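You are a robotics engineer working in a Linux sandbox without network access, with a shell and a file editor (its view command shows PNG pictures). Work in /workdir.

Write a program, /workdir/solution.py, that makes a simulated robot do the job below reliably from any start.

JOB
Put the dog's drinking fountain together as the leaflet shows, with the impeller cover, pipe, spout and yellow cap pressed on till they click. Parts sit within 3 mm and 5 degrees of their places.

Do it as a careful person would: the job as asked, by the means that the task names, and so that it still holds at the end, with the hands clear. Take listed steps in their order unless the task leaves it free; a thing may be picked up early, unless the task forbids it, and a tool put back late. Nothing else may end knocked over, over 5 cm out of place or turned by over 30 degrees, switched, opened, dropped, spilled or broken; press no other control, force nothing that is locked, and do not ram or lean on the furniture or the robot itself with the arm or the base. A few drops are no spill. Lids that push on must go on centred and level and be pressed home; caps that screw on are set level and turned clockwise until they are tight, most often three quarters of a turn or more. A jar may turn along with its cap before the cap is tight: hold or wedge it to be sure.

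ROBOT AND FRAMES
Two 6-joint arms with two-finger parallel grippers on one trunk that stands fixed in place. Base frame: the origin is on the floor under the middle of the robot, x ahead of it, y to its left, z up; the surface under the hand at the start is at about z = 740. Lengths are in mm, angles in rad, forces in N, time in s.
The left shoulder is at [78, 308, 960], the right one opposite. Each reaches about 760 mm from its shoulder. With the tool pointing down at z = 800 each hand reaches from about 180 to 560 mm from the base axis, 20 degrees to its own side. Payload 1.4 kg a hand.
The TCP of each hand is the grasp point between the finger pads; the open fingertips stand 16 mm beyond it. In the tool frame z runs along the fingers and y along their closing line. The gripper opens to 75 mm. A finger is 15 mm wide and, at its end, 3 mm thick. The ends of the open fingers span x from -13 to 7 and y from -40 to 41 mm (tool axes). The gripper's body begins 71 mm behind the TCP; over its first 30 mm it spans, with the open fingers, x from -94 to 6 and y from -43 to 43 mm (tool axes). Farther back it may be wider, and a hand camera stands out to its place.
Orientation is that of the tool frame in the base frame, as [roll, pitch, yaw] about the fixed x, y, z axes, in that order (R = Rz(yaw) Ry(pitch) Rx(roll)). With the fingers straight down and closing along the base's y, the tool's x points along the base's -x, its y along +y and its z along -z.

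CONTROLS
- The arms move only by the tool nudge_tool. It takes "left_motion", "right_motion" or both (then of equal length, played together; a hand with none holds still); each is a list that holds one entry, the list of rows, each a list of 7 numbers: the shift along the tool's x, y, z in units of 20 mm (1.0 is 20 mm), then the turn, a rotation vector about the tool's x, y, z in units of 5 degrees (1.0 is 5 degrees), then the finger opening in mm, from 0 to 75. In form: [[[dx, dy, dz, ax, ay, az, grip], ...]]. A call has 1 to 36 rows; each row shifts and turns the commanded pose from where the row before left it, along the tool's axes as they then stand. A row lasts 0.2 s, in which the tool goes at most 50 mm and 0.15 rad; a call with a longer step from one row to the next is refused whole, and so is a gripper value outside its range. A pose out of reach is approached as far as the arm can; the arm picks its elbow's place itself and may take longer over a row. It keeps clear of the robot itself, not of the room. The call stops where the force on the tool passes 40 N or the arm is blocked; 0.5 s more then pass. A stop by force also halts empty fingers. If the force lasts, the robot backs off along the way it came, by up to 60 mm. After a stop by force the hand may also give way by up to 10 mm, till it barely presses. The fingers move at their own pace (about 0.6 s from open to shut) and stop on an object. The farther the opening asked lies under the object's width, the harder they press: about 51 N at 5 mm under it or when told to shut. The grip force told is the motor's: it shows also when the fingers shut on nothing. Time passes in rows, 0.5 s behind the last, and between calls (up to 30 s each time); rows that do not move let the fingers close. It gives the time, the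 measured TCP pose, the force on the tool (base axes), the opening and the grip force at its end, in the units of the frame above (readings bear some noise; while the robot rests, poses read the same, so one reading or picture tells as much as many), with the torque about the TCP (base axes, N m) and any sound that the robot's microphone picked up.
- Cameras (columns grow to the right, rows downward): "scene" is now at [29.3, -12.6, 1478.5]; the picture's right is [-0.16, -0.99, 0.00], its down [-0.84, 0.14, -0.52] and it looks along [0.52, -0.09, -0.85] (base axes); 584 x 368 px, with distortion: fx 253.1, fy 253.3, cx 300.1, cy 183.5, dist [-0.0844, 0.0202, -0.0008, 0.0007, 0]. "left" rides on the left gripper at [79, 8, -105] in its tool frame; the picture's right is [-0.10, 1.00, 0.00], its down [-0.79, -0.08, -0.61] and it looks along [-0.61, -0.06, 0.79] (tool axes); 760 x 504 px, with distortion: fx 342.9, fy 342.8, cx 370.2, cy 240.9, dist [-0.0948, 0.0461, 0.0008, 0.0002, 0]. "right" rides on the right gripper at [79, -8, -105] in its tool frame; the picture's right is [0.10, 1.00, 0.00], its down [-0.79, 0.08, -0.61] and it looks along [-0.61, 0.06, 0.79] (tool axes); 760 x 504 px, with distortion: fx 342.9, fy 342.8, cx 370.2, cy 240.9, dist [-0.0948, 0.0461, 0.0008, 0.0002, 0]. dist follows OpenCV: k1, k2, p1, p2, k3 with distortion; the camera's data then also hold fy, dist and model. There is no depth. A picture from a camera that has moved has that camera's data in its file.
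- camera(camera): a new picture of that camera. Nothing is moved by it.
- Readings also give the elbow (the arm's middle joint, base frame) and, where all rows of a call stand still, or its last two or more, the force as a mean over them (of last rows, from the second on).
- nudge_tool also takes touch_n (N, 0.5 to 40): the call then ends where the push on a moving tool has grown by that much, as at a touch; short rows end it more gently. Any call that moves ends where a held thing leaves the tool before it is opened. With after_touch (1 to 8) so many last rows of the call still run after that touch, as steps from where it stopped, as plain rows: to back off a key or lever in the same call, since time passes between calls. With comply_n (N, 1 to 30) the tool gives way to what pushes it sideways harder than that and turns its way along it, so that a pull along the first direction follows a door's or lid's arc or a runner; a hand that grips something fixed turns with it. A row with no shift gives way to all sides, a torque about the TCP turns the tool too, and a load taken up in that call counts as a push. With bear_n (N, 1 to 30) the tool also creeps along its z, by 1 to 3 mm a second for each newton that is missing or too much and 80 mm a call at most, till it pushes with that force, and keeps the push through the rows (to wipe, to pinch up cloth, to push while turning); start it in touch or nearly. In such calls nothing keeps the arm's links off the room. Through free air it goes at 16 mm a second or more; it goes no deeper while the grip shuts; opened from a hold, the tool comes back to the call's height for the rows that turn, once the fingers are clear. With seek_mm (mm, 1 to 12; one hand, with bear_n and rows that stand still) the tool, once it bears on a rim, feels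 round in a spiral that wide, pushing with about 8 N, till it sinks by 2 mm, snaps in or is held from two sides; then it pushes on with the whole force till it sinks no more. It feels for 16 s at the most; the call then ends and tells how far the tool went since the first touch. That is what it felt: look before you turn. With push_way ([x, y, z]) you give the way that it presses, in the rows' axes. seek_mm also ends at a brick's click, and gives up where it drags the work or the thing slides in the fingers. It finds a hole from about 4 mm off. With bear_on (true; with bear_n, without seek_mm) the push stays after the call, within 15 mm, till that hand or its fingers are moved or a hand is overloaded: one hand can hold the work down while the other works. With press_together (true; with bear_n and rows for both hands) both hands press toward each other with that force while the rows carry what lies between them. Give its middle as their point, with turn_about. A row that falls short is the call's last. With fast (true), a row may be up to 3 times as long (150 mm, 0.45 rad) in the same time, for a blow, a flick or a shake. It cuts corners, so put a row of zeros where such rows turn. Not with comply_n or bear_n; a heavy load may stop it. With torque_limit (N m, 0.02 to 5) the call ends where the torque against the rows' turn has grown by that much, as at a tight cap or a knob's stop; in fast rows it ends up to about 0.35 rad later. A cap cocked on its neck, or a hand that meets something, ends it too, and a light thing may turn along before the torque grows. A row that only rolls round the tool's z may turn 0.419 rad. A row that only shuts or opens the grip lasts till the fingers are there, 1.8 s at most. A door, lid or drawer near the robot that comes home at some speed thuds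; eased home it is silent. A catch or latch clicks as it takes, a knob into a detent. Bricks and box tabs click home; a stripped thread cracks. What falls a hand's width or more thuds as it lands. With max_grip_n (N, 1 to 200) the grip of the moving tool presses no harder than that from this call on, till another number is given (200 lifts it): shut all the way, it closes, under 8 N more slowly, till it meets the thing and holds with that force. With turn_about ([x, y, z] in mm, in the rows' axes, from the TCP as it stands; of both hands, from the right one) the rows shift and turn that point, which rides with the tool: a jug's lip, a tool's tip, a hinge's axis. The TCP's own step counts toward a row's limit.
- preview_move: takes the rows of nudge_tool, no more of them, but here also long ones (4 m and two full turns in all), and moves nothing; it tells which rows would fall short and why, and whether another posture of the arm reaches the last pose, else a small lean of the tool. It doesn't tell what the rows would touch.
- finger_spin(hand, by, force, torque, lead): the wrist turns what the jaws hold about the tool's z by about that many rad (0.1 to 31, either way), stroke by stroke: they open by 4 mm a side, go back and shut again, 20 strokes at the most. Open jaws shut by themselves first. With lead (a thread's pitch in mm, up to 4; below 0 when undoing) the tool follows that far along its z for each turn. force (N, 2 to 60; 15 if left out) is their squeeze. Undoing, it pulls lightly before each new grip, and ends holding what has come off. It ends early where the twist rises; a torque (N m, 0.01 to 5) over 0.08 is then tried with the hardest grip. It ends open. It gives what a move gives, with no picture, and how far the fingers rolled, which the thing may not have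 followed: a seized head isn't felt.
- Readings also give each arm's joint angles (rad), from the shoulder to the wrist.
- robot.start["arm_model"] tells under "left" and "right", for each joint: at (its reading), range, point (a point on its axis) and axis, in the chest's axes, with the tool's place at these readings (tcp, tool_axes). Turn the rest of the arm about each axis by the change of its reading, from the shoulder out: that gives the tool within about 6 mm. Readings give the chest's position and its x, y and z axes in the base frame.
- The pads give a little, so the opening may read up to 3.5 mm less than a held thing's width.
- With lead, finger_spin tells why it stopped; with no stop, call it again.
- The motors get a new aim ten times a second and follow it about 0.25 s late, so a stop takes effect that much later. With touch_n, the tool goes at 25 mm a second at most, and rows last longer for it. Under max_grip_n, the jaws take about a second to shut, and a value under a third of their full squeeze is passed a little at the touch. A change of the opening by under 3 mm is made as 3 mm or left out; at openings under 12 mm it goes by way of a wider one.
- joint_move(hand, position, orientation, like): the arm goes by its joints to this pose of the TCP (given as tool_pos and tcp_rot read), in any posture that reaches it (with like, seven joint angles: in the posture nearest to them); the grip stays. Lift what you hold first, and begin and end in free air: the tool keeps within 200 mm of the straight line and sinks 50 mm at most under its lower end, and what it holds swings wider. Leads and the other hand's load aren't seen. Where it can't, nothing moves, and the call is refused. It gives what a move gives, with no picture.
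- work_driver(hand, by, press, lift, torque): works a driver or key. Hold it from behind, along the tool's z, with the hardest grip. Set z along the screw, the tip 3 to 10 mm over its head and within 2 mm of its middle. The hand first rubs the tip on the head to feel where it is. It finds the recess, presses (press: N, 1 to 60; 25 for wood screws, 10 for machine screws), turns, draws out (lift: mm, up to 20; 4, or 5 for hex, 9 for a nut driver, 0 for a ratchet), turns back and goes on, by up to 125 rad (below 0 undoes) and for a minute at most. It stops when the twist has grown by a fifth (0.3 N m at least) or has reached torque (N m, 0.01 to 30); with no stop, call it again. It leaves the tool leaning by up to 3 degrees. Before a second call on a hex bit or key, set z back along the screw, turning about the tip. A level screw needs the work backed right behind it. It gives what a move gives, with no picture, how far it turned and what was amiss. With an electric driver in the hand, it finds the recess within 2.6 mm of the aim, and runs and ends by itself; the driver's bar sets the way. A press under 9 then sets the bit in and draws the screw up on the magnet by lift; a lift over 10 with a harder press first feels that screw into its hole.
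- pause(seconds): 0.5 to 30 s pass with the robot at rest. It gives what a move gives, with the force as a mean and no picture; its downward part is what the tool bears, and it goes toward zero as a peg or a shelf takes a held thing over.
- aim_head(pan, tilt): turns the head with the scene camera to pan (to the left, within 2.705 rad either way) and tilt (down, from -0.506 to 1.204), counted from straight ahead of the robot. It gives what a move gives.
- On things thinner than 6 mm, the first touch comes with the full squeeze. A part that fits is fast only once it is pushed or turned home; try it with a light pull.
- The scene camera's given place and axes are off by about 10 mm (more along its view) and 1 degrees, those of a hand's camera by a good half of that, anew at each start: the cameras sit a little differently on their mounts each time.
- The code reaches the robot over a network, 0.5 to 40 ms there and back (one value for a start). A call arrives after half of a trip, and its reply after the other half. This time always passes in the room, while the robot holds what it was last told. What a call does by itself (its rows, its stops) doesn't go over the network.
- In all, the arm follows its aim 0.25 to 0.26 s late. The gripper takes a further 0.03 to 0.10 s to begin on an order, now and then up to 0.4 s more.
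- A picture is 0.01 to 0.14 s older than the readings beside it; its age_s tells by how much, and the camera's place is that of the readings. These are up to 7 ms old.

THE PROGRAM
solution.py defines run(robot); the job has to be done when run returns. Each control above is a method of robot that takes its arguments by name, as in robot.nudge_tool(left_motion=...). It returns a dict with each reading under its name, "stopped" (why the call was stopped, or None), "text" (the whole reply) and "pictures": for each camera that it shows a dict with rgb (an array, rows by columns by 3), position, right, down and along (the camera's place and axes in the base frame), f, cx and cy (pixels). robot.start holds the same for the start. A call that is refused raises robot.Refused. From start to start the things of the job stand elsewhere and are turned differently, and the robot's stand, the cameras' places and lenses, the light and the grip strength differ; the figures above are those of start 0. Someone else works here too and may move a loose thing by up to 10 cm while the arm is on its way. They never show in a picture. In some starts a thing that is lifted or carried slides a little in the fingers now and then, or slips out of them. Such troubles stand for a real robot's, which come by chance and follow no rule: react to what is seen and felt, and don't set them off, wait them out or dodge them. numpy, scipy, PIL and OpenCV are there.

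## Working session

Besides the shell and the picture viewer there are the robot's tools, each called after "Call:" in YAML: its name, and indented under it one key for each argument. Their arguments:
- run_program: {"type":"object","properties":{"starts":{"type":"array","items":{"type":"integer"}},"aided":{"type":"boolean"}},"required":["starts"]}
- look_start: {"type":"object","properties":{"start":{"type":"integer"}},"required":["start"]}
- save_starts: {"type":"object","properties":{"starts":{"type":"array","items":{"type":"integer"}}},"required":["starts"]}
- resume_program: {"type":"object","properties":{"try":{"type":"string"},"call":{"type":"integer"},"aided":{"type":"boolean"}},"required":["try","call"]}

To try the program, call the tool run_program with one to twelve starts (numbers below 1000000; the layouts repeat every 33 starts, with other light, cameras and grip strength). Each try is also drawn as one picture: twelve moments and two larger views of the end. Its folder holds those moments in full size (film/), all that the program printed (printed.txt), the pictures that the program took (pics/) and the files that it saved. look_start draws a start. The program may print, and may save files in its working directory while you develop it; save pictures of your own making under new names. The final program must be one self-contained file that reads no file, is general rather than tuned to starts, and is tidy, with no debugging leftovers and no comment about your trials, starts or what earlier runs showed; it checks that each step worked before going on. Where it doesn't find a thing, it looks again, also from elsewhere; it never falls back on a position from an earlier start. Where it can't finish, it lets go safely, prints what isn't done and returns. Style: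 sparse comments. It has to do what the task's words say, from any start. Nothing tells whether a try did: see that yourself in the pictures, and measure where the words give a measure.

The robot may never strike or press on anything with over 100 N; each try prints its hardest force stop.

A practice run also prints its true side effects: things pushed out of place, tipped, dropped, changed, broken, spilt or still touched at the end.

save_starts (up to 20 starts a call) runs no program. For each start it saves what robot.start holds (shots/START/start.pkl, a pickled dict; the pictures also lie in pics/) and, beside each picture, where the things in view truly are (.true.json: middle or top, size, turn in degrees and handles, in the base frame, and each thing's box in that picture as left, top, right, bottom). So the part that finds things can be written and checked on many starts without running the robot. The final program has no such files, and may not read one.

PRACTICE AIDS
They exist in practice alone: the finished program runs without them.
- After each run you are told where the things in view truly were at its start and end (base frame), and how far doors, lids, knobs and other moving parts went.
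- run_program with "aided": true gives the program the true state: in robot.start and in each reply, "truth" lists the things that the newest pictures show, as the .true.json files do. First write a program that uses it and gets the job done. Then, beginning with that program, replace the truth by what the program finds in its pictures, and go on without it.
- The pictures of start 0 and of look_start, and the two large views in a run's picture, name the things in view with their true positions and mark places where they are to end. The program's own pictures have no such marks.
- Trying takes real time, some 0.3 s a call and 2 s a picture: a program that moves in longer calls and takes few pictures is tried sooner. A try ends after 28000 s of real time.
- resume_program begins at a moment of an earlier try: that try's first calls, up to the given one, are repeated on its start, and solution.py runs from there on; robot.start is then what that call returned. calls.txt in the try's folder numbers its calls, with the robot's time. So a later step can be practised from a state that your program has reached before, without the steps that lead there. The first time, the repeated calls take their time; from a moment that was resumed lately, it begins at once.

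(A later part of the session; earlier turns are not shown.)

```bash
cd /workdir && cat src/g_plan.py && cat src/b_shapes.py
```

```text
# ---------------------------------------------------------------- planning

class Step:
    """How a part goes on: onto which host, how high on it, over what stroke, and how hard it is held and pushed.

    top is the radius and height at which fingertips can press on it; short is how far above its seat it is let go;
    a part that threads slides down the pipe."""

    def __init__(self, host, height, stroke, force, push, top, clicks=False, short=0., threads=False):
        self.host, self.height, self.stroke, self.force, self.push = host, height, stroke, force, push
        self.top, self.clicks, self.short, self.threads = top, clicks, short, threads
        self.tight = push > 7


STEPS = {
    MOTOR: Step(BASIN, 8., 9, 40, 17, (15.5, 23.7)),
    IMPELLER: Step(MOTOR, 10., 18, 20, 12, (3, 28)),
    COVER: Step(MOTOR, 24.3, 7, 50, 17, (9.5, 19), clicks=True),
    RING: Step(COVER, -.5, 19, 8, 7, (21, 24), short=12.),
    PIPE: Step(COVER, 19., 12, 50, 17, (5.8, 77), clicks=True),
    PLATE: Step(BASIN, 66., 62, 50, 7, (19, 3.8), threads=True),
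    FILTER: Step(PLATE, 3.8, 6, 25, 12, (16, 18)),
    DISH: Step(BASIN, 86., 42, 50, 7, (22, 8.2), threads=True),
    SPOUT: Step(PIPE, 64.7, 12, 50, 17, (9, 19.8), clicks=True),
    CAP: Step(SPOUT, 20., 8, 50, 17, (3, 16), clicks=True),
}


class Move:
    """One pick and one set-down: the hand, its pose on the part, and the spot unless it is the part's seat."""

    def __init__(self, cost=np.inf, hand=None, grasp=None, spot=None):
        self.cost, self.hand, self.grasp, self.spot = cost, hand, grasp, spot

    def __lt__(self, other):
        return self.cost < other.cost


class Planner:
    SPINS = np.array([turn(2, a) for a in np.arange(24) * np.pi / 12])
    LEANS = np.array([0, 7, 14, 21, 28, 35, 42, 49, -10, -20, -30]) * DEG
    ODD_LEANS = np.outer([42, 49, 56, 63, 75, 90, 105, 120, 135, 143, 151], [1, -1]).ravel() * DEG
    RELAY = 1.2

    def __init__(self, scene):
        self.scene = scene

    @staticmethod
    def opening(shape, gap):
        return min(2 * (shape.grip[0] + gap), 75)

    @staticmethod
    def grasp(shape, lean, depth=None):
        """The tool's pose on a part, leaning by so much from its axis, with the pads on its band."""
        _, low, high = shape.grip
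        R = turn(1, -lean)[:3, :3] @ DOWN
        depth = depth or min((high - low) / 2, 8)
        tips = [R[2] @ [x, 0, depth] for x in (-6, 7)]
        z = low - min(tips) if abs(lean) < 65 * DEG else min((low + high) / 2, shape.height - 3.5 - max(tips))
        return frame(R, UP * z + R @ [0, 0, depth - TIP])

    def clearance(self, T, width, skip=None):
        """By how much the hand keeps its least margins at T, and by how much it misses comfortable ones."""
        points = hand_points(round(width))
        X = app(T, points)
        gap = np.minimum(X[:, 2] - TABLE, 25)
        if self.scene.leaflet is not None:
            gap = np.minimum(gap, LEAFLET.distance(app(inv(self.scene.leaflet), X)) - 9)
        for body in self.scene.bodies():
            near = norm(X - body.centre) < body.shape.reach + 15
            near &= X[:, 2] < body.centre[2] + min(body.shape.reach, 60) + 15
            if body is not skip and near.any():
                gap[near] = np.minimum(gap[near], body.shape.distance(app(inv(body.T), X[near])))
        far = norm(points - [0, 0, TIP]).clip(0, 130)
        return (gap - 1.2 - .03 * far).min(), (1 + .1 * far - gap).max().clip(0)

    def best(self, hand, T, grasp, width, rise, skip=None):
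        """The cheapest turn of a grasp about the axis of a part at T: cost and grasp."""
        tool = self.scene.tools[hand]
        held = skip is not None and skip.parent is tool
        grasps = turn(2, np.arctan2(T[2, 1], T[2, 0])) @ self.SPINS @ grasp
        poses = T @ grasps
        q, room = tool.joints(poses)
        room = np.minimum(room, tool.joints(shift(0, 0, rise) @ poses)[1] + .02)
        costs = 8 * (.16 - room).clip(0) + 1.2 * abs(q[:, 4] - np.pi / 2) + .2 * abs(q[:, 5]) ** 2 + abs(poses[:, 2, 1])
        costs[(room < .04 - .025 * held) | (poses[:, 2, 2] > -.5)] = np.inf
        found = np.inf, None
        for k in np.argsort(costs):
            if costs[k] >= found[0]:
                break
            clear, tight = self.clearance(poses[k], width, skip)
            cost = costs[k] + .12 * tight + 2 * max(-clear, 0)
            if cost < found[0] and clear > -1.5 - 2 * held:
                found = cost, grasps[k]
        return found

    def host(self, part):
        return next(body for body in self.scene.bodies() if body.shape is STEPS[part.shape].host)

    def seat(self, part):
        """Where the part belongs."""
        host, x = self.host(part), 0.
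        if part.shape is FILTER:
            taken = [other.local[0, 3] for other in self.scene.parts if other.parent is host and other is not part]
            x = -np.sign(taken[0]) * SEAT_OFFSET if taken else SEAT_OFFSET
        return aligned(host.T @ shift(x, 0, STEPS[part.shape].height))

    def setting(self, hand, part, spot, grasp):
        """Cost and grasp for setting a part down on a spot, or on its seat."""
        step = STEPS[part.shape]
        T, rise = (shift(0, 0, step.short) @ self.seat(part), step.stroke + 14) if spot is None else (spot, 25)
        cost, turned = self.best(hand, T, grasp, self.opening(part.shape, 4), rise, part)
        return cost + 1.5 * (spot is None and step.clicks) * (np.pi - tilt(grasp)), turned

    def leg(self, part, grasps, goals, known):
        """The best move from where the part is to one of the goals (cost, spot); known keeps each grasp's best goal."""
        best = Move()
        for k, (cost, hand, grasp) in enumerate(grasps):
            cost += .4 * part.tried[hand, round(grasp[2, 2], 2)]
            if cost < best.cost and goals:
                taking, turned = self.best(hand, part.T, grasp, self.opening(part.shape, 6), 35)
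                if cost + taking < best.cost:
                    if k not in known:
                        known[k] = min(Move(extra + self.setting(hand, part, spot, grasp)[0], spot=spot)
                                       for extra, spot in goals)
                    best = min(best, Move(cost + taking + known[k].cost, hand, turned, known[k].spot))
        return best

    def first_leg(self, part, grasps, goals, stops):
        """The first move toward a goal: straight there, or by a stop (how it will rest, and goals that lead there)."""
        known, here, between_goals = {}, part.local, []
        direct = self.leg(part, grasps, goals, known)
        if direct.cost < self.RELAY + .4:
            return direct
        for part.local, ways in stops:
            rest = self.RELAY + self.leg(part, grasps, goals, known).cost
            between_goals += [(rest + extra, spot) for extra, spot in ways if rest < direct.cost]
        part.local = here
        return min(direct, self.leg(part, grasps, between_goals, {}))

    def spots(self, part, reach):
        """Free level places, best first, for arms that each want it within some reach."""
        scene, radius = self.scene, part.shape.radius
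        xy = scene.GRID[::3, ::3][scene.firm[::3, ::3]]
        ring = part.shape.drum()[:16, :2] / radius
        floor, inner = scene.floor(xy), scene.floor(xy[:, None] + ring * (min(radius, 30) + 10))
        level = (inner == floor[:, None]).all(1) & (scene.floor(xy[:, None] + ring * (radius + 8)).max(1) == floor)
        room = np.min([norm(xy - other.centre[:2]) - other.shape.radius - radius for other in scene.bodies()
                       if other is not part and other.shape is not BOARD], 0)
        cost = (60 - room).clip(0) * .6 + .01 * norm(xy - scene.basin.T[:2, 3])
        for hand, (near, far) in reach.items():
            distance = norm(xy - scene.tools[hand].chain.base)
            cost += (distance - far).clip(0) + (near - distance).clip(0)
        cost[~level | (room < 14)] = np.inf
        while np.isfinite(cost).any():
            yield xy[cost.argmin()]
            cost[norm(xy - xy[cost.argmin()]) < 45] = np.inf

    def plan(self, part):
        """The next move for a loose part: to its seat, to where the other arm reaches, or more upright."""
        if tilt(part.T) > 40 * DEG:
            return self.righting(part)
        shape = part.shape
        grasps = [(max(lean, -1.5 * lean), hand, self.grasp(shape, lean)) for hand in HANDS for lean in self.LEANS]
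        spots = [shape.resting(xy, self.scene.floor(xy))
                 for xy in islice(self.spots(part, {hand: (250, 440) for hand in HANDS}), 5)]
        return self.first_leg(part, grasps, [(0, None)], [(spot, [(0, spot)]) for spot in spots])

    def tamping(self, part):
        """The hand, and its pose on an upright part, that presses on it best with the fingertips."""
        (radius, height), moves = STEPS[part.shape].top, []
        for lean in self.LEANS:
            R = turn(1, -lean)[:3, :3] @ DOWN
            touch = frame(R, UP * height - R @ [.5 - np.clip(60 * R[2, 0], -6.5, 6.5), 0, TIP])
            for hand in HANDS:
                cost, turned = self.best(hand, aligned(part.T), touch, 2 * radius, 20, part)
                moves.append(Move(cost + 3 * abs(lean), hand, turned))
        return min(moves)

    def nearest(self, part):
        return min(HANDS, key=lambda hand: norm(part.T[:2, 3] - self.scene.tools[hand].chain.base))

    def refuge(self, hand, part):
        """A spot on which the hand can set its load down, upright or else as it hangs."""
        for R in (np.eye(3), part.T[:3, :3]):
            for xy in islice(self.spots(part, {hand: (280, 420)}), 8):
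                spot = part.shape.resting(xy, self.scene.floor(xy), R)
                if self.setting(hand, part, spot, inv(part.local))[1] is not None:
                    return spot
        raise Trouble('there is no room to set it down')

    def righting(self, part):
        """A move that sets a fallen part upright, or lays it so that the next can; let go askew, it tips further."""
        shape, hand, profile = part.shape, self.nearest(part), part.shape.lathes[0].a
        grasps = [(cost, hand, self.grasp(shape, lean, depth))
                  for cost, depth in ((0, 4.5), (1, 1.5)) for lean in self.ODD_LEANS]
        places, yaws = list(islice(self.spots(part, {hand: (330, 410)}), 3)), np.arange(12) * np.pi / 6
        slack = .5 * np.arctan2(profile[profile[:, 1] < 1, 0].max(), shape.height / 2)

        def spot(xy, yaw, angle):
            return shape.resting(xy, self.scene.floor(xy), (turn(2, yaw) @ turn(1, angle))[:3, :3])
        goals = [(f, spot(xy, yaw, f * slack)) for xy in places for f in (0, .5, 1) for yaw in yaws[:12 if f else 1]]
        stops = [(spot(xy, yaw, shape.lying), [(f, spot(xy, yaw, shape.lying + f * 20 * DEG)) for f in (0, .5, 1)])
                 for xy in places[:2] for yaw in yaws]
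        return self.first_leg(part, grasps, goals, stops)

    def raised(self, hand, T, z):
        """Joint angles that put the hand about over T at height z, drawn in or out as far as need be."""
        tool = self.scene.tools[hand]
        inward = unit(np.r_[tool.chain.base - T[:2, 3], 0])
        q, room = tool.joints(np.array([shift(*(inward * d + UP * (z - T[2, 3]))) @ T
                                        for d in sorted(range(-63, 140, 7), key=abs)]))
        free = np.flatnonzero(room > .02)
        q = q[free[0] if len(free) else room.argmax()]
        return q.clip(tool.chain.limits[:, 0] + .02, tool.chain.limits[:, 1] - .02)

    def route(self, hand, T, load=None):
        """Joint angles that lead over everything on the table, to above T."""
        tool, bodies = self.scene.tools[hand], self.scene.bodies()
        top = max([TABLE + 92] + [app(body.T, body.shape.drum())[:, 2].max() for body in bodies
                                  if body.shape is not BOARD and body is not load])
        points = np.vstack([hand_points(75), *([app(load.local, load.shape.drum())] if load else [])])
        z = top + 28 - min((points @ pose[2, :3]).min() for pose in (tool.T, T))
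        first, last = self.raised(hand, tool.T, max(z, tool.T[2, 3])), self.raised(hand, T, max(z, T[2, 3]))
        path = list(np.linspace(first, last, 2 + int(abs(last - first)[1:3].max() / .3)))
        for i, q in enumerate(path[1:-1], 1):
            pose = tool.truly(q)
            path[i] = self.raised(hand, pose, max(pose[2, 3], top + 28 - (points @ pose[2, :3]).min()))
        return path


# ---------------------------------------------------------------- shapes

# Mean and spread of log(red / green), log(blue / green) and log(brightness), against the table.
COLOURS = {
    'sky': ((-.28, .19, -.6), (.11, .08, .45)),
    'black': ((.02, 0, -1.4), (.12, .14, .55)),
    'white': ((.01, -.01, 0), (.05, .06, .35)),
    'grey': ((.01, .03, -.6), (.05, .06, .3)),
    'steel': ((.01, .03, -.35), (.05, .06, .28)),
    'blue': ((-.5, .6, -.9), (.25, .2, .5)),
    'green': ((-.36, -.62, -1.2), (.2, .2, .55)),
    'teal': ((-.8, 0, -.85), (.3, .1, .5)),
    'yellow': ((.2, -1.2, -.6), (.12, .3, .5)),
    'wood': ((.24, -.48, -.3), (.08, .14, .4)),
    'table': ((0, 0, -.03), (.04, .05, .22)),
}
WAYS = 8
CHANNEL = {name: WAYS + i for i, name in enumerate(COLOURS)}
PLAIN, ROUND, SHARP = 0, 1, 2


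class Lathe:
    """A solid of revolution. Rows (r, z, kind of edge[, colour from here on]) run out, up and back in."""

    def __init__(self, rows, x=0.):
        self.at = np.array([x, 0., 0.])
        self.a = np.array([row[:2] for row in rows], float)
        self.edge = np.array([row[2] for row in rows])
        self.paint, colour = [], None
        for row in rows:
            colour = row[3] if len(row) > 3 else colour
            self.paint.append(CHANNEL.get(colour))
        self.d = np.roll(self.a, -1, 0) - self.a
        self.length = norm(self.d)
        self.normal = self.d[:, ::-1] * [1, -1] / self.length[:, None]
        self.convex = (np.roll(self.normal, 1, 0) * self.d).sum(1) < 0

    def features(self, eye, step):
        """Rows of point, tangent and channel (-1 on an edge, else its colour) that face the eye."""
        eye = eye - self.at
        rho, toward = np.hypot(*eye[:2]) + 1e-9, np.arctan2(eye[1], eye[0])
        limit = self.normal[:, 0] * self.a[:, 0] - self.normal[:, 1] * (eye[2] - self.a[:, 1])
        out = []

        def circle(r, gap):
            n = int(np.clip(2 * np.pi * r / gap, 6, 120))
            return (np.arange(n) + .5) * 2 * np.pi / n

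        def facing(i, angle, by=0.):
            return self.normal[i, 0] * rho * np.cos(angle) > limit[i] + by

        def add(rz, angle, along, channel):
            c, s = np.cos(angle + toward), np.sin(angle + toward)
            t = (-s, c, 0) if along is None else (along[0] * c, along[0] * s, along[1])
            out.append(np.stack(np.broadcast_arrays(rz[..., 0] * c, rz[..., 0] * s, rz[..., 1], *t, channel), -1))

        for i, rz in enumerate(self.a):
            if self.edge[i]:
                angle = circle(rz[0], step)
                below, above = facing(i - 1, angle), facing(i, angle)
                add(rz, angle[(below != above) & self.convex[i] | below & above & (self.edge[i] == SHARP)], None, -1)
            n = int(self.length[i] / step + .5)
            if n and self.edge[i] and self.edge[(i + 1) % len(self.a)] and abs(limit[i]) < self.normal[i, 0] * rho:
                side = np.arccos(limit[i] / (self.normal[i, 0] * rho))
                for angle in (side, -side):
                    add(rz + (np.arange(n)[:, None] + .5) / n * self.d[i], angle, unit(self.d[i]), -1)
            if self.paint[i] and self.length[i] > .6 * step:
                gap = max(step, self.a[:, 0].max() / 4)
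                n = int(self.length[i] / gap) + 1
                for f in (np.arange(n) + .5) / n:
                    angle = circle(rz[0] + f * self.d[i, 0], gap)
                    add(rz + f * self.d[i], angle[facing(i, angle, .25 * norm(eye))], None, self.paint[i])
        out = np.vstack(out)
        out[:, :3] += self.at
        return out

    def hides(self, eye, X, slack):
        """Whether the solid stands between the eye and each point."""
        e, D = eye - self.at, X - eye
        A, B, C = (D[:, :2] ** 2).sum(1)[:, None], (D[:, :2] @ e[:2])[:, None], e[:2] @ e[:2]
        nr, nz = self.normal.T
        k, dz = nr * self.a[:, 0] + nz * (self.a[:, 1] - e[2]), D[:, 2:]
        a, b = nr ** 2 * A - (nz * dz) ** 2, nr ** 2 * B + k * nz * dz
        flat = abs(nr) < 1e-6
        disc = np.where(flat, 0, b * b - a * (nr ** 2 * C - k ** 2))
        hidden = np.zeros(len(X), bool)
        with np.errstate(all='ignore'):
            for t in ((-b + np.sqrt(disc)) / a, (-b - np.sqrt(disc)) / a):
                r, z = np.sqrt(A * t * t + 2 * B * t + C) - self.a[:, 0], e[2] + t * dz - self.a[:, 1]
                along = nr * z - nz * r
                hidden |= ((t > 0) & (t < 1 - slack / norm(D)[:, None]) & (along >= 0) & (along <= self.length)
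                           & (abs(nr * r + nz * z) < 1e-3) & (flat | (disc > 1e-7 * b * b))).any(1)
        return hidden

    def distance(self, X):
        """From points to the solid; below zero inside it."""
        X = X - self.at
        p = np.c_[np.hypot(X[:, 0], X[:, 1]), X[:, 2]][:, None] - self.a
        f = np.clip((p * self.d).sum(2) / self.length ** 2, 0, 1)
        gap = norm(p - f[..., None] * self.d)[:, self.a[:, 0] * 2 + self.d[:, 0] > 0].min(1)
        crosses = ((p[..., 1] < 0) != (p[..., 1] < self.d[:, 1])) & ((p * self.normal).sum(2) * self.d[:, 1] < 0)
        return np.where(crosses.sum(1) % 2, -gap, gap)


class Shape:
    """A part: its solids, the half width and band of heights where it is gripped, and the score that proves it seen."""

    def __init__(self, name, lathes, grip=None, sure=.42, soft=False, lying=90 * DEG):
        self.name, self.lathes = name, lathes
        self.radius, self.height = lathes[0].a.max(0)
        self.middle = UP * self.height / 2
        self.reach = np.hypot(self.radius, self.height / 2)
        self.grip, self.soft, self.lying = grip, soft, lying
        self.sure, self.likely = sure, max(sure - .12, .3)

    def features(self, eye, step):
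        F = np.vstack([lathe.features(eye, step) for lathe in self.lathes])
        return F[~self.hides(eye, F[:, :3], .4)]

    def hides(self, eye, X, slack):
        return np.any([lathe.hides(eye, X, slack) for lathe in self.lathes], 0)

    def distance(self, X):
        return np.min([lathe.distance(X) for lathe in self.lathes], 0)

    def drum(self):
        """Points round its foot and its top."""
        a = np.arange(16) * np.pi / 8
        return np.vstack([np.c_[self.radius * np.cos(a), self.radius * np.sin(a), 0 * a + z] for z in (0, self.height)])

    def lowest(self, R):
        r, z = self.lathes[0].a.T
        return (z * R[2, 2] - r * np.hypot(R[2, 0], R[2, 1])).min()

    def resting(self, xy, floor, R=np.eye(3)):
        """Pose with the middle over xy and the lowest point on the floor."""
        return frame(R, [*(xy - (R @ self.middle)[:2]), floor - self.lowest(R)])


class Squashed:
    """A soft shape in a grip, shrunk by a factor along the closing line; that is the y axis of the given frame."""

    def __init__(self, shape, grip, factor):
        self.shape, self.middle = shape, shape.middle
        self.A = grip @ np.diag([1, factor, 1, 1]) @ inv(grip)

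    def features(self, eye, step):
        F = self.shape.features(app(np.linalg.inv(self.A), eye), step)
        return np.c_[app(self.A, F[:, :3]), F[:, 3:6] @ self.A[:3, :3].T, F[:, 6]]


class Board:
    """A drying board."""
    name, half, height, radius, reach = 'board', np.array([125., 135.]), 9., 184., 184.
    middle, likely = UP * height / 2, .3

    def features(self, eye, step):
        grid = range(-105, 106, 35)
        rows = [[x, y, self.height, 1, 0, 0, CHANNEL['wood']] for x in grid for y in grid]
        for out, along in ((0, 1), (1, 0)):
            for side in (1, -1):
                for at in np.arange(18 - self.half[along], self.half[along] - 18, 2 * step):
                    row = np.array([0, 0, self.height * (side * eye[out] < self.half[out] + 10), 0, 0, 0, -1.])
                    row[[out, along, 3 + along]] = side * self.half[out], at, 1
                    rows.append(row)
        return np.array(rows)

    def distance(self, X):
        d = abs(X - self.middle) - [*self.half, self.height / 2]
        return norm(np.maximum(d, 0)) + np.minimum(d.max(1), 0)


class Leaflet:
    """The sheet that leans back behind the parts: its outline, its dark band and its round picture."""
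    rise, across = np.array([np.sin(.45), 0, np.cos(.45)]), np.array([0., 1., 0.])
    middle = 146 * rise

    def features(self, eye, step):
        rows = [(u, v, 1, 0, -1) for v in (3, 294) for u in range(-200, 201, 12)]
        rows += [(u, v, 0, 1, -1) for u in (-210, 210) for v in range(8, 290, 10)]
        rows += [(u, v, 1, 0, -1) for v in (183, 246) for u in range(-195, 115, 16)]
        for a in np.arange(0, 6.2, .3):
            for r, channel in ((35, -1), (22, CHANNEL['grey'])):
                rows.append((r * np.cos(a) - 120, r * np.sin(a) + 46, -np.sin(a), np.cos(a), channel))
        rows, plane = np.array(rows), np.array([self.across, self.rise])
        return np.c_[rows[:, :2] @ plane, rows[:, 2:4] @ plane, rows[:, 4]]

    def distance(self, X):
        return np.max([X @ np.cross(self.rise, self.across), abs(X[:, 1]) - 210, X[:, 2] - 265], 0)


BOARD, LEAFLET = Board(), Leaflet()
SEAT_OFFSET = 52.
SEAT = [(21.5, 3.8, PLAIN), (24.4, 3.8, ROUND), (24.4, 9.6, SHARP), (22.7, 9.6, ROUND), (21.5, 7.8, SHARP)]
BASIN = Shape('basin', [Lathe([
    (0, 0, PLAIN), (86, 0, PLAIN), (87.6, 3, ROUND), (90.1, 6, ROUND, 'sky'), (94, 30, ROUND), (95.8, 79, ROUND),
    (95.8, 90, ROUND), (94.5, 92, SHARP), (91.4, 92, SHARP), (89.9, 66, SHARP), (82.9, 66, SHARP), (80, 12, PLAIN),
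    (76, 8, PLAIN), (25.5, 8, ROUND), (25.5, 17, SHARP), (23.5, 17, ROUND), (21.7, 14.8, SHARP), (21.7, 8, PLAIN),
    (0, 8, PLAIN)])])
MOTOR = Shape('motor', [Lathe([
    (0, 0, PLAIN, 'black'), (19.8, 0, ROUND), (20.5, .5, SHARP), (20.5, 23.7, SHARP), (12.5, 23.7, ROUND),
    (12.5, 26, ROUND), (11.5, 28, SHARP), (8.9, 28, SHARP), (7.9, 26.5, PLAIN), (7.9, 10, PLAIN), (0, 10, PLAIN)])],
    (20.8, 12, 23), .36)
IMPELLER = Shape('impeller', [Lathe([
    (0, 0, PLAIN, 'black'), (6.5, 0, ROUND), (7.2, .6, SHARP), (7.2, 18.1, ROUND, 'white'), (11.1, 18.1, SHARP),
    (11.1, 20, ROUND), (8, 20, PLAIN), (8, 28, PLAIN), (0, 29, PLAIN)])], (11, 16, 28), .4, lying=78 * DEG)
COVER = Shape('impeller cover', [Lathe([
    (13, 0, SHARP, 'grey'), (16.2, 0, ROUND), (16.9, .5, SHARP), (16.9, 17.4, ROUND), (15.6, 19, SHARP),
    (5.3, 19, SHARP), (5.3, 29.8, ROUND), (4.4, 31, ROUND, None), (3.2, 31, SHARP), (3.2, 17, PLAIN),
    (13, 17, PLAIN)])], (16.9, 5, 17), .4)
RING = Shape('foam ring', [Lathe([
    (17.7, 1, SHARP, 'blue'), (19, 0, PLAIN), (27.1, 0, ROUND), (27.9, .9, SHARP), (27.9, 22.9, SHARP),
    (27, 24, ROUND), (17.7, 24, SHARP, None)])], (27.9, 6, 23), .52, soft=True)
PIPE = Shape('pipe', [Lathe([
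    (6, 0, SHARP, 'white'), (8.2, 0, ROUND), (8.8, .3, SHARP), (8.8, 75, ROUND), (7.6, 77, ROUND, None),
    (6.3, 77, SHARP)])], (8.8, 40, 70))
PLATE = Shape('filter plate', [Lathe([
    (9.6, 2.3, SHARP, 'white'), (12, 0, PLAIN), (88, 0, PLAIN), (89, 3.2, ROUND), (89, 3.8, SHARP), (15, 3.8, SHARP),
    (15, 22.8, ROUND), (14, 24, SHARP, None), (9.6, 24, SHARP)]), Lathe(SEAT, SEAT_OFFSET), Lathe(SEAT, -SEAT_OFFSET)],
    (15, 9, 23))
FILTER = Shape('carbon filter', [Lathe([
    (0, 0, PLAIN, 'green'), (20, 0, ROUND), (20.9, 1, SHARP), (20.9, 16.7, SHARP), (19.5, 18, ROUND),
    (17.4, 18, SHARP, 'black'), (0, 18, PLAIN)])], (20.9, 7.5, 17), .45)
DISH = Shape('dish', [Lathe([
    (9.8, 6.9, SHARP, 'steel'), (12, 0, PLAIN), (90, 0, PLAIN), (97.1, 5.9, ROUND), (97.1, 11.9, SHARP),
    (93, 11.9, PLAIN), (90, 8.2, PLAIN), (17.9, 8.2, SHARP), (17.9, 24.6, SHARP), (17.1, 26, ROUND, None),
    (9.8, 26, SHARP)])], (17.9, 11.5, 25), .38)
SPOUT = Shape('spout', [Lathe([
    (0, 0, PLAIN, 'teal'), (24.6, 0, ROUND), (25.8, .7, SHARP), (25.8, 10.3, ROUND), (23.7, 14.8, ROUND),
    (21.8, 16, ROUND), (14.6, 19.5, ROUND), (4.8, 19.9, SHARP), (4.8, 26.5, ROUND), (3.9, 28, ROUND, None),
    (2.9, 28, SHARP), (2.9, 19, PLAIN), (0, 19, PLAIN)])], (25.8, 2.5, 11), .48)
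CAP = Shape('yellow cap', [Lathe([
    (0, 10, PLAIN), (5, 10, PLAIN), (5, 0, SHARP, 'yellow'), (9.9, 0, ROUND), (10.9, .7, SHARP), (10.9, 11.8, ROUND),
    (9, 16, SHARP), (0, 16, PLAIN)])], (10.9, 3, 13))
DECKS = {PLATE: 69.8, DISH: 94.2}

TIP = 16.5
FINGER = [(TIP, -6, 2.5), (0, -23, 5.2), (-13, -38, 7.6), (-37, -62, 17.5), (-50, -88, 23), (-68, -88, 28)]
HAND = [(-94, 8, 46, -65, -101), (-80, -8, 36, -101, -240), (8, 66, 15, -100, -128), (64, 95, 22, -89, -122)]


def hand_blocks(width):
    """The fingers, body, wrist and camera as convex blocks of eight corners, in the tool frame."""
    blocks = [[(x, side * (width / 2 + y), z) for z, far, thick in pair for x in (7, far) for y in (0, thick)]
              for side in (1, -1) for pair in zip(FINGER, FINGER[1:])]
    blocks += [[(x, y, z) for z in (z0, z1) for x in (x0, x1) for y in (-half, half)] for x0, x1, half, z0, z1 in HAND]
    return np.array(blocks, float).reshape(-1, 2, 2, 2, 3)


@lru_cache(None)
def hand_points(width):
    points = []
    for block in hand_blocks(width):
        f = [np.linspace(0, 1, int(norm(np.diff(block, axis=i)).max() / 13) + 2) for i in range(3)]
        grid = np.einsum('ai,bj,ck,ijkx->abcx', *(np.c_[1 - t, t] for t in f), block)
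        grid[1:-1, 1:-1, 1:-1] = np.nan
        points.append(grid[~np.isnan(grid[..., 0])])
    return np.vstack(points)


class Fingers:
    """The edges of the open fingers, by which a hand's camera is placed on its mount."""
    LINES = [[(7, 2.3, 14), (7, 5.2, 0), (7, 7.6, -13), (7, 12.6, -24.6), (7, 18.6, -40), (7, 23.8, -52)],
             [(-2, 0, 14.6), (-15.5, .1, 2.2), (-25.3, .65, -8.6), (-35.1, 1.3, -19), (-45, 1.9, -30)],
             [(7, .3, TIP), (7, 1.8, TIP)]]
    middle, reach = np.zeros(3), 60.

    def __init__(self, width):
        lines = [np.add(line, [0, width / 2, 0]) * [1, side, 1] for line in self.LINES for side in (1, -1)]
        self.rows = np.array([[*(a + f * (b - a)), *unit(b - a), -1] for line in lines for a, b in zip(line, line[1:])
                              for f in np.linspace(.1, .9, 5)])

    def features(self, eye, step):
        return self.rows
```

```bash
cd /workdir && cat src/e_world.py && cat src/f_scene.py
```

```text
# ---------------------------------------------------------------- where things are

TABLE = 740.


def doubt(T, sideways, along, lean, spin=.001, pivot=None):
    """Covariance of a pose, by spreads across and along its z; the turns are about the pivot."""
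    R = block_diag(T[:3, :3], T[:3, :3])
    A = lever(T[:3, 3] - pivot) @ R if pivot is not None else R
    return A @ np.diag([sideways, sideways, along, lean, lean, spin]) ** 2 @ A.T


class Tracker:
    """One Kalman filter over the errors of the arms, the cameras and the things."""

    def __init__(self):
        self.P, self.nodes = np.zeros((0, 0)), []

    def add(self, node, prior):
        node.slot = slice(len(self.P), len(self.P) + len(prior))
        self.P = block_diag(self.P, prior)
        self.nodes.append(node)

    def fade(self, slot, keep, fresh):
        self.P[slot] *= keep
        self.P[:, slot] *= keep
        self.P[slot, slot] += fresh

    def update(self, H, information, pull):
        PH = self.P @ H.T
        K = PH @ np.linalg.inv(np.eye(len(H)) + information @ H @ PH)
        self.P -= K @ information @ PH.T
        self.P = (self.P + self.P.T) / 2
        for node in self.nodes:
            node.correct(K[node.slot] @ pull)


class Tool:
    """Where a hand truly is: its readings, corrected by joint offsets, a shift and a drifting rest."""
    OFFSETS = np.array([.45, .4, .4, 2, 1.5, 2.4]) * DEG
    DRIFT = np.array([.8, .8, .8, .33 * DEG, .33 * DEG, .17 * DEG])

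    def __init__(self, tracker, chain, q):
        self.tracker, self.chain, self.q = tracker, chain, q
        self.rest = chain.ik(pointing([400, chain.base[1], TABLE + 60], 0, 0))[0]
        self.x = np.zeros(15)
        tracker.add(self, np.diag(np.r_[self.OFFSETS, 2, 2, 4, self.DRIFT]) ** 2)
        self.correct(0)

    def correct(self, dx):
        self.x += dx
        offsets = self.x[:6]
        self.extra = self.x[9:].copy()
        self.extra[:3] += self.x[6:9] + (self.chain.fk(self.rest) - self.chain.fk(self.rest + offsets))[:3, 3]
        self.T = self.truly(self.q)
        self.G = np.hstack([self.chain.jacobian(self.q + offsets), np.eye(6, 3), np.eye(6)])
        self.G[:3, :6] -= self.chain.jacobian(self.rest + offsets)[:3]

    def truly(self, q):
        return nudged(self.chain.fk(q + self.x[:6]), self.extra)

    def moved(self, q):
        d = between(self.chain.fk(self.q), self.chain.fk(q))
        keep = np.exp(-(norm(d[:3]) + 200 * norm(d[3:]) + 2) / 300)
        self.tracker.fade(slice(self.slot.stop - 6, self.slot.stop), keep, (1 - keep ** 2) * np.diag(self.DRIFT) ** 2)
        self.q = q
        self.x[9:] *= keep
        self.correct(0)

    def sensitivity(self):
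        G = np.zeros((6, len(self.tracker.P)))
        G[:, self.slot] = self.G
        return G

    def joints(self, T):
        """Readings at which the hand truly stands at T (one or many), and the room left in the joints."""
        T = T.copy()
        T[..., :3, :3] = rod(-self.extra[3:]) @ T[..., :3, :3]
        T[..., :3, 3] -= self.extra[:3]
        return self.chain.ik(T, self.x[:6])


class Body:
    """A thing or a camera, placed in the room or on a parent. The seventh error is that of its apparent size."""

    def __init__(self, tracker, shape=None):
        self.tracker, self.shape = tracker, shape
        self.parent, self.local, self.size = None, None, 0.
        self.seen, self.missed = 0., 0
        self.carried = self.home = False
        self.tried = Counter()
        tracker.add(self, np.diag([0] * 6 + [.002 + .1 / shape.reach if shape else 0]) ** 2)
        self.place = slice(self.slot.start, self.slot.stop - 1)

    @property
    def T(self):
        return self.parent.T @ self.local if self.parent else self.local

    @property
    def centre(self):
        return app(self.T, self.shape.middle)

    @property
    def seated(self):
        return isinstance(self.parent, Body)

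    def axes(self):
        R = self.parent.T[:3, :3] if self.parent else np.eye(3)
        return block_diag(R, R)

    def put(self, T, prior, parent=None):
        self.parent, self.local, self.missed = parent, inv(parent.T) @ T if parent else T, 0
        self.loosen(prior, 0.)

    def loosen(self, prior, keep=1.):
        self.tracker.fade(self.place, keep, self.axes().T @ prior @ self.axes())

    def correct(self, dx):
        self.size += dx[6]
        if self.local is not None:
            self.local = nudged(self.local, dx[:6])

    def sensitivity(self):
        G = np.zeros((6, len(self.tracker.P)))
        G[:, self.place] = self.axes()
        return G + lever(self.T[:3, 3] - self.parent.T[:3, 3]) @ self.parent.sensitivity() if self.parent else G

    def against(self, other):
        """How the errors move this body as seen from the other."""
        return self.sensitivity() - lever(self.T[:3, 3] - other.T[:3, 3]) @ other.sensitivity()

    def covariance(self, other):
        H = self.against(other)
        return H @ self.tracker.P @ H.T

    def tie(self, T, spread):
        """Takes in that the body's parent holds it at T."""
        information = np.linalg.inv(spread)
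        self.tracker.update(self.against(self.parent), information, information @ between(self.T, T))
        self.home = True

    def apparent(self, camera):
        """The pose in which it should appear to the camera, and how that depends on the errors."""
        H, ray = self.against(camera), self.centre - camera.T[:3, 3]
        H[:3, self.slot.stop - 1] = ray
        return shift(*self.size * ray) @ self.T, H

    def absorb(self, fit, camera, loose):
        """Takes a fit in. If it is too far from what was expected, the body has moved by about loose."""
        guess, H = self.apparent(camera)
        L = lever(guess[:3, 3] - self.centre)
        along = np.outer(fit.ray, fit.ray)
        floor = L @ block_diag((.05 + .0007 * fit.range) ** 2 * np.eye(3) + (.003 * fit.range) ** 2 * along,
                               (.003 + .15 / self.shape.reach) ** 2 * np.eye(3)) @ L.T
        soften = np.linalg.inv(np.eye(6) + fit.information @ floor)
        information = soften @ fit.information
        pull = soften @ (fit.pull + fit.information @ between(guess, fit.T))
        S = H @ self.tracker.P @ H.T
        move = S @ np.linalg.solve(np.eye(6) + information @ S, pull)
        surprise = move @ np.linalg.solve(S + 1e-3 * floor, move)
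        if surprise > 16:
            self.loosen(loose * min(surprise / 60, 1))
        self.tracker.update(H, information, pull)
        self.seen, self.missed = fit.score, 0
        return surprise


class Shot:
    """A hand camera's picture with the readings beside it."""

    def __init__(self, hand, picture, q, width):
        self.hand, self.picture, self.q, self.width = hand, picture, q, width


class Scene:
    """What is known of the table, and the ways to learn it from pictures."""
    CELL = 4.
    CORNER = np.array([200., -760.])
    GRID = CORNER + CELL * np.indices((140, 350)).transpose(1, 2, 0)

    def __init__(self, arms, pictures):
        self.tracker = Tracker()
        self.tools, self.cameras, self.white = {}, {}, {}
        for hand, arm in arms.items():
            view = View(pictures[hand])
            view.T = inv(arm.pose) @ view.T
            fit = Fit(view, Fingers(arm.width), np.eye(4), doubt(np.eye(4), 5, 5, .01, .01, view.T[:3, 3]))
            tool = self.tools[hand] = Tool(self.tracker, arm.chain, arm.q)
            T = tool.T @ inv(fit.T) @ view.T
            self.cameras[hand] = Body(self.tracker)
            self.cameras[hand].put(T, doubt(T, .3, .6, .005, .003, tool.T[:3, 3]), tool)
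        self.basin, self.boards = Body(self.tracker, BASIN), []
        self.parts = [Body(self.tracker, shape) for shape in
                      (MOTOR, IMPELLER, COVER, RING, PIPE, PLATE, FILTER, FILTER, DISH, SPOUT, CAP)]
        self.firm = self.leaflet = None

    def bodies(self):
        return [body for body in (self.basin, *self.boards, *self.parts) if body.local is not None]

    def floor(self, xy):
        z = np.full(np.shape(xy)[:-1], TABLE)
        for board in self.boards:
            z[(abs((xy - board.T[:2, 3]) @ board.T[:2, :2]) < BOARD.half).all(-1)] = TABLE + BOARD.height
        if self.basin.local is not None:
            decks = [8.] + [DECKS[part.shape] for part in self.parts if part.seated and part.shape in DECKS]
            z[norm(xy - self.basin.T[:2, 3]) < BASIN.radius] = TABLE + max(decks)
        return z

    def in_basin(self, part):
        return norm(part.centre[:2] - self.basin.T[:2, 3]) < BASIN.radius

    def view(self, shot):
        view, tool = View(shot.picture, self.white[shot.hand]), self.tools[shot.hand]
        tool.moved(shot.q)
        view.T, view.hand, view.width = self.cameras[shot.hand].T, shot.hand, shot.width
        view.cover(app(tool.T, hand_blocks(shot.width)[:-2]), 3)
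        return view

    def fit(self, view, body, T, prior):
        in_front, shapes = None, [body.shape]
        if body.parent is self.tools[view.hand]:
            back = inv(body.parent.T)
            if body.shape.soft:
                shapes = [Squashed(body.shape, inv(back @ T), min((view.width + pad) / (2 * body.shape.radius), 1))
                          for pad in (0, 1.2, 2.4)]

            def in_front(X):
                X = app(back, X)
                return (X[:, 0] > 7) | (abs(X[:, 1]) < view.width / 2 - 1.5)
        others = [other for other in self.bodies() if other is not body and other.shape is not BOARD]
        by_colour = .25 if body.parent and body.shape in (MOTOR, IMPELLER, COVER, PIPE) else .6
        fits = [Fit(view, shape, T, prior, others, in_front, by_colour) for shape in shapes]
        return max(fits, key=lambda fit: fit.score)

    def looseness(self, body):
        """How a body moves when it moves unnoticed."""
        if body.shape in (BASIN, BOARD):
            return doubt(body.T, 4, .05, .001, .02 * (body.shape is BOARD) + .001)
        spin = .05 if body.shape is PLATE else .001
        if body.home:
            return doubt(body.T, .3, .3, .003, spin)
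        if body.seated:
            return doubt(body.T, 1, 3, .03, spin)
        if body.parent:
            return doubt(body.T, 1.5, 4, .08, spin, body.parent.T[:3, 3])
        return doubt(body.T, 4, 1.5, .06, spin)

    def observe(self, view, bodies=None):
        """Fits the bodies that the view should show, and counts it against those that it doesn't."""
        camera = self.cameras[view.hand]
        for body in self.bodies() if bodies is None else bodies:
            view.T = camera.T
            if not view.faces(body.centre, body.shape.reach):
                continue
            T, loose = body.apparent(camera)[0], self.looseness(body)
            prior = body.covariance(camera) + doubt(T, .4, .4, .3 / body.shape.reach)
            fit = self.fit(view, body, T, prior + .02 * loose)
            if fit.count < 16 or fit.share < .2:
                continue
            if fit.score < .8 * max(body.seen, .5):
                fit = max(fit, self.fit(view, body, T, prior + loose), key=lambda f: f.score - .05 * (f is not fit))
            if fit.score > body.shape.likely or fit.support > .5 and fit.range < 200:
                body.absorb(fit, camera, loose)
            elif fit.share > .5 or body is self.basin and fit.count > 80:
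                body.missed += 1
        view.T = camera.T

    def recapture(self, part, view, *falls):
        """Looks for a held or seated part that may have slid or tipped."""
        middle, camera = shift(*part.shape.middle), self.cameras[view.hand]
        turns = [(a, b) for b in (0, .22, .45) for a in np.arange(8 if b else 1) * np.pi / 4]
        best = part.shape.sure if part.missed else part.seen + .04, None
        for z in (0, -9, 9, *falls):
            for a, b in turns:
                tipped = middle @ turn(2, a) @ turn(1, b) @ turn(2, -a) @ inv(middle)
                T = shift(0, 0, z) @ part.apparent(camera)[0] @ tipped
                fit = self.fit(view, part, T, doubt(T, 2.5, 3.5, .07, pivot=app(T, part.shape.middle)))
                if fit.score - .1 * b > best[0] and fit.share > .3:
                    best = fit.score - .1 * b, fit.T
        if best[1] is not None:
            part.put(best[1], doubt(best[1], 2, 3, .05), part.parent)
            self.observe(view, [part])

    def paint(self, shots, colours, z):
        """Maps over the table of how much these colours show at height z."""
        X = np.dstack([self.GRID, np.full(self.GRID.shape[:2], z)])
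        total, count = 0, .3
        for shot in shots:
            view = self.view(shot)
            if 'sky' not in colours:
                view.cover(app(self.basin.T, BASIN.drum())[None], 1)
            i, shown = view.index(view.project(X))[0], view.shows(X)
            weight = shown * (400 / norm(X - view.T[:3, 3])) ** 2
            total = total + weight * np.array([view.maps[CHANNEL[colour]].ravel()[i] / 255 for colour in colours])
            count = count + weight
        return total / count

    def balance(self, shots):
        """Takes each camera's white from the bright part of the table."""
        X = np.dstack([self.GRID, np.full(self.GRID.shape[:2], TABLE)])[30:110:2, 60:-60:2].reshape(-1, 3)
        for hand in HANDS:
            views = [View(shot.picture) for shot in shots if shot.hand == hand]
            rgb = np.vstack([view.image.reshape(-1, 3)[view.index(view.project(X[view.shows(X)]))[0]]
                             for view in views])
            low, high = np.percentile(rgb.min(1), [65, 92])
            self.white[hand] = np.median(rgb[(rgb.min(1) >= low) & (rgb.min(1) <= high)], 0)

    def find_basin(self, shots):
        sky = ndimage.gaussian_filter(self.paint(shots, ['sky'], TABLE + 50)[0], 45 / self.CELL)
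        T = BASIN.resting(self.GRID[np.unravel_index(sky.argmax(), sky.shape)], TABLE)
        self.basin.put(T, doubt(T, 25, .05, .001))
        self.basin.seen = 0.
        for shot in sorted(shots, key=lambda shot: -Outline(self.view(shot), BASIN, T).count):
            self.observe(self.view(shot), [self.basin])
        return self.basin.seen > BASIN.likely

    def follow_basin(self, view):
        """Searches round about for a basin that is not where it was."""
        T = self.basin.T
        fits = [self.fit(view, self.basin, shift(x, y, 0) @ T, doubt(T, 20, .5, .003))
                for x in range(-90, 91, 45) for y in range(-90, 91, 45)]
        fit = max(fits, key=lambda fit: fit.score * (fit.count > 60))
        if fit.score > BASIN.sure and fit.count > 60:
            self.basin.put(BASIN.resting(fit.T[:2, 3], TABLE, T[:3, :3]), doubt(T, 4, .05, .001))
            self.observe(view)

    def find_boards(self, shots):
        wood, bare = self.paint(shots, ['wood', 'table'], TABLE + BOARD.height / 2)
        around, yaws, scores = self.CELL * (np.indices((101, 101)).T - 50)[..., ::-1], np.arange(-90, 90, 3) * DEG, []
        for yaw in yaws:
            out = (abs(around @ turn(2, yaw)[:2, :2]) - BOARD.half).max(-1)
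            kernel = np.clip(-out / 4, -1, 1) * np.where(abs(out) < 20, 1, .2 * (out < 0))
            scores.append(cv2.filter2D(wood, -1, kernel / kernel.clip(0).sum(), borderType=cv2.BORDER_CONSTANT))
        scores = np.array(scores)
        while scores.max() > .3:
            k, i, j = np.unravel_index(scores.argmax(), scores.shape)
            scores[:, norm(self.GRID - self.GRID[i, j]) < 240] = 0
            T = shift(*self.GRID[i, j], TABLE) @ turn(2, yaws[k])
            self.boards.append(Body(self.tracker, BOARD))
            self.boards[-1].put(T, doubt(T, 4, .05, .001, .03))
        covered = (self.floor(self.GRID) > TABLE) | (norm(self.GRID - self.basin.T[:2, 3]) < 125)
        labels = ndimage.label(ndimage.binary_erosion((bare > .6) | ndimage.binary_dilation(covered, iterations=4),
                                                      iterations=9))[0]
        self.firm = np.isin(labels, labels[covered & (labels > 0)]) & (self.GRID[..., 0] < self.basin.T[0, 3] + 60)
        for shot in shots:
            self.observe(self.view(shot))

    def find_leaflet(self, shots):
        start = shift(*self.basin.T[:3, 3])
        behind = start @ shift(170, 0, 0)
        views = sorted(map(self.view, shots), key=lambda view: -Outline(view, LEAFLET, behind).count)[:3]
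        best = .3
        for x in range(110, 270, 40):
            for y in range(-120, 121, 60):
                T, scores = start @ shift(x, y, 0), []
                for view, spread in zip(views, (22, 5, 5)):
                    fit = Fit(view, LEAFLET, T, doubt(T, spread, 1, .01, .04), [self.basin])
                    T = fit.T
                    scores.append(fit.score)
                    if fit.score < .7 * best:
                        break
                if sum(scores) / 3 > best:
                    best, self.leaflet = sum(scores) / 3, aligned(shift(0, 0, TABLE - T[2, 3]) @ T)

    def sweep(self, view, shape, R, wanted):
        """How well the view shows the shape, turned by R, resting on each half cell that is wanted."""
        scores = np.zeros([2 * n for n in wanted.shape], np.float32)
        offsets = self.CELL / 2 * np.indices((20, 20)).reshape(2, -1).T
        colours = list({channel for channel in shape.lathes[0].paint if channel})
        for i, j in np.argwhere(wanted.reshape(-1, 10, wanted.shape[1] // 10, 10).any((1, 3))) * 10:
            xy = self.GRID[i, j] + offsets
            places, middle = np.c_[xy, self.floor(xy)], np.r_[xy.mean(0), TABLE + 5]
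            pixels = view.index(view.project(places + shape.middle))[0][view.shows(places + shape.middle)]
            if norm(middle - view.T[:3, 3]) > 680 or not len(pixels) or \
                    min(view.maps[channel].ravel()[pixels].max() for channel in colours) < 90:
                continue
            line = Outline(view, shape, shape.resting(middle[:2], middle[2], R), in_front=lambda X: True)
            if line.share > .5:
                keep = np.random.default_rng(0).permutation(len(line.X))[:90]
                edges, paint = line.match(view.project(np.float32(line.X[keep] + (places - middle)[:, None])), keep)
                scores[2 * i:2 * i + 20, 2 * j:2 * j + 20] = (edges * (.15 + paint)).reshape(20, 20)
        return ndimage.maximum_filter(scores, 5)

    def attitudes(self, shape, odd):
        """Turns in which the shape may rest on a level surface: upright, or else the odd ones."""
        if not odd:
            return [np.eye(3)]
        lying = [(turn(2, yaw) @ turn(1, shape.lying))[:3, :3] for yaw in np.arange(12) * np.pi / 6]
        return lying * (shape not in (PLATE, DISH)) + [DOWN] * (shape not in (PIPE, RING))

    def guesses(self, shape, xy, odd):
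        """Poses with covariances that a part near xy may have, also where it rides on a board's edge."""
        found, spin = [], .2 if shape is PLATE else .001
        for R in self.attitudes(shape, odd):
            lying = abs(R[2, 2]) < .5
            for yaw in np.arange(6) * np.pi / 6 if shape is PLATE else [0]:
                T = shape.resting(xy, self.floor(xy), R @ turn(2, yaw)[:3, :3])
                along, lean = (3, .17) if lying else (1.5, min(.04, 1 / shape.radius))
                found.append((T, doubt(T, 3, along, lean, spin, app(T, shape.middle))))
                for board in self.boards * (not lying):
                    local = (xy - board.T[:2, 3]) @ board.T[:2, :2]
                    out = abs(local) - BOARD.half
                    if -7 < out.max() < shape.radius - 3:
                        way = unit(board.T[:3, :2] @ (np.sign(local) * np.clip(out - out.max() + 6, 0, 6)))
                        angle = np.arcsin(min(BOARD.height / (shape.radius + max(out.max(), 2)), .6))
                        T = shape.resting(xy, TABLE, rod(np.cross(UP, way) * angle) @ T[:3, :3])
                        found.append((T, doubt(T, 3, 2, angle / 3, spin, app(T, shape.middle))))
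        return found

    def judge(self, part, xy, views, odd):
        """The best of those poses by the views that show the place best: score, pose, covariance."""
        X = np.r_[xy, TABLE + 15] + 15 * np.vstack([np.eye(3), -np.eye(3)])
        hidden = [BASIN.hides(app(inv(self.basin.T), view.T[:3, 3]), app(inv(self.basin.T), X), 1) for view in views]
        quality = [(view.shows(X) & ~h).mean() ** 2 / norm(X[0] - view.T[:3, 3]) for view, h in zip(views, hidden)]
        views = [views[i] for i in np.argsort(quality)[::-1][:3] if quality[i] > .45 * max(quality)]
        usual = [Outline(view, part.shape, part.shape.resting(xy, self.floor(xy))).total for view in views]
        best = 0, None, None
        for T, prior in self.guesses(part.shape, xy, odd):
            scores, spread = [], prior
            for view, total in zip(views, usual):
                fit = self.fit(view, part, T, spread)
                richness = min(((fit.total + 3) / (total + 3)) ** .7, 1.1)
                scores.append(fit.score * richness * min(fit.share / .5, 1) - .004 * fit.surprise - .04 * odd)
                if np.mean(scores) < .75 * best[0]:
                    break
                if fit.score:
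                    T = fit.T
                    spread = np.linalg.inv(np.linalg.inv(spread) + fit.information / 6) + doubt(T, 1.5, 1.5, .01)
            if scores and np.mean(scores) > best[0]:
                best = np.mean(scores), T, prior
        return best

    def settle(self, part, view, least=0.):
        """Decides by a near view how a loose part rests, searching round about if it has moved; tells if it is seen."""
        xy, tracked = part.centre[:2], 0 if part.missed else part.seen
        if tracked and self.in_basin(part):
            return True
        score, T, prior = max((self.judge(part, xy, [view], odd) for odd in (False, True)), key=lambda found: found[0])
        if max(score, tracked) < part.shape.sure:
            if not self.find(part, [view], norm(self.GRID - xy) < 150, max(least, tracked)):
                return tracked > 0
        elif part.missed or score > (tracked + .02 if tilt(part.T) < 40 * DEG else .6 * tracked) \
                and T[:3, 2] @ part.T[:3, 2] < np.cos(8 * DEG if tilt(part.T) < 40 * DEG else 30 * DEG):
            part.put(T, prior)
        else:
            return True
        self.observe(view, [part])
        return True

    def free(self, part):
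        """Cells in which no other thing stands; the basin counts as open once the part has been carried."""
        cells = np.ones(self.GRID.shape[:2], bool)
        if self.leaflet is not None:
            local = (self.GRID - self.leaflet[:2, 3]) @ self.leaflet[:2, :2]
            cells = (local[..., 0] < 0) | (abs(local[..., 1]) > 215 + local[..., 0])
        for other in self.bodies():
            if other is not part and other.shape is not BOARD and other.parent is None:
                distance = norm(self.GRID - other.centre[:2])
                cells &= (distance > other.shape.radius + .4 * part.shape.radius) | \
                    (other is self.basin and part.carried) & (distance < 88 - .4 * part.shape.radius)
        return cells

    def find(self, part, views, wanted, least=0.):
        """Searches these views for a loose part among the wanted cells."""
        wanted, least, best = wanted & self.free(part), max(least, part.shape.likely), (0, None, None)
        fine = wanted.repeat(2, 0).repeat(2, 1)
        for odd in (False, True):
            turns = self.attitudes(part.shape, odd)[::-2]
            scores = np.max([np.sort([self.sweep(view, part.shape, R, wanted) for view in views], 0)[-3:].mean(0)
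                             for R in turns], 0)
            scores = ndimage.gaussian_filter(scores, 1) * fine
            top = scores.max()
            for _ in range(4):
                i, j = np.unravel_index(scores.argmax(), scores.shape)
                if scores[i, j] <= .7 * top:
                    break
                xy = self.CORNER + self.CELL / 2 * np.array([i, j])
                for trial in (False, True):
                    score, T, prior = self.judge(part, xy, views, trial)
                    score += .3 * (scores[i, j] - top)
                    best = max(best, (score, T, prior), key=lambda found: found[0])
                    if score > part.shape.sure + .1:
                        break
                scores[max(i - 10, 0):i + 11, max(j - 10, 0):j + 11] = 0
            if best[0] > part.shape.sure:
                break
        if best[0] > least:
            part.put(*best[1:])
            part.seen = best[0]
        return best[0] > least

    def near_boards(self, margin):
        out = [(abs((self.GRID - board.T[:2, 3]) @ board.T[:2, :2]) - BOARD.half).max(-1) for board in self.boards]
        return np.min(out, 0) < margin if len(out) == 2 else np.ones(self.GRID.shape[:2], bool)

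    def survey(self, shots, parts, margin):
        views = [self.view(shot) for shot in shots]
        order = (RING, SPOUT, CAP, FILTER, DISH, PLATE, MOTOR, COVER, IMPELLER, PIPE)
        for part in sorted(parts, key=lambda part: order.index(part.shape)):
            self.find(part, views, self.near_boards(margin / 2 if part.shape is PIPE else margin))
        doubtful = [part for part in parts if part.local is None or part.seen < part.shape.sure]
        for shot in shots:
            self.observe(self.view(shot))
        return doubtful
```

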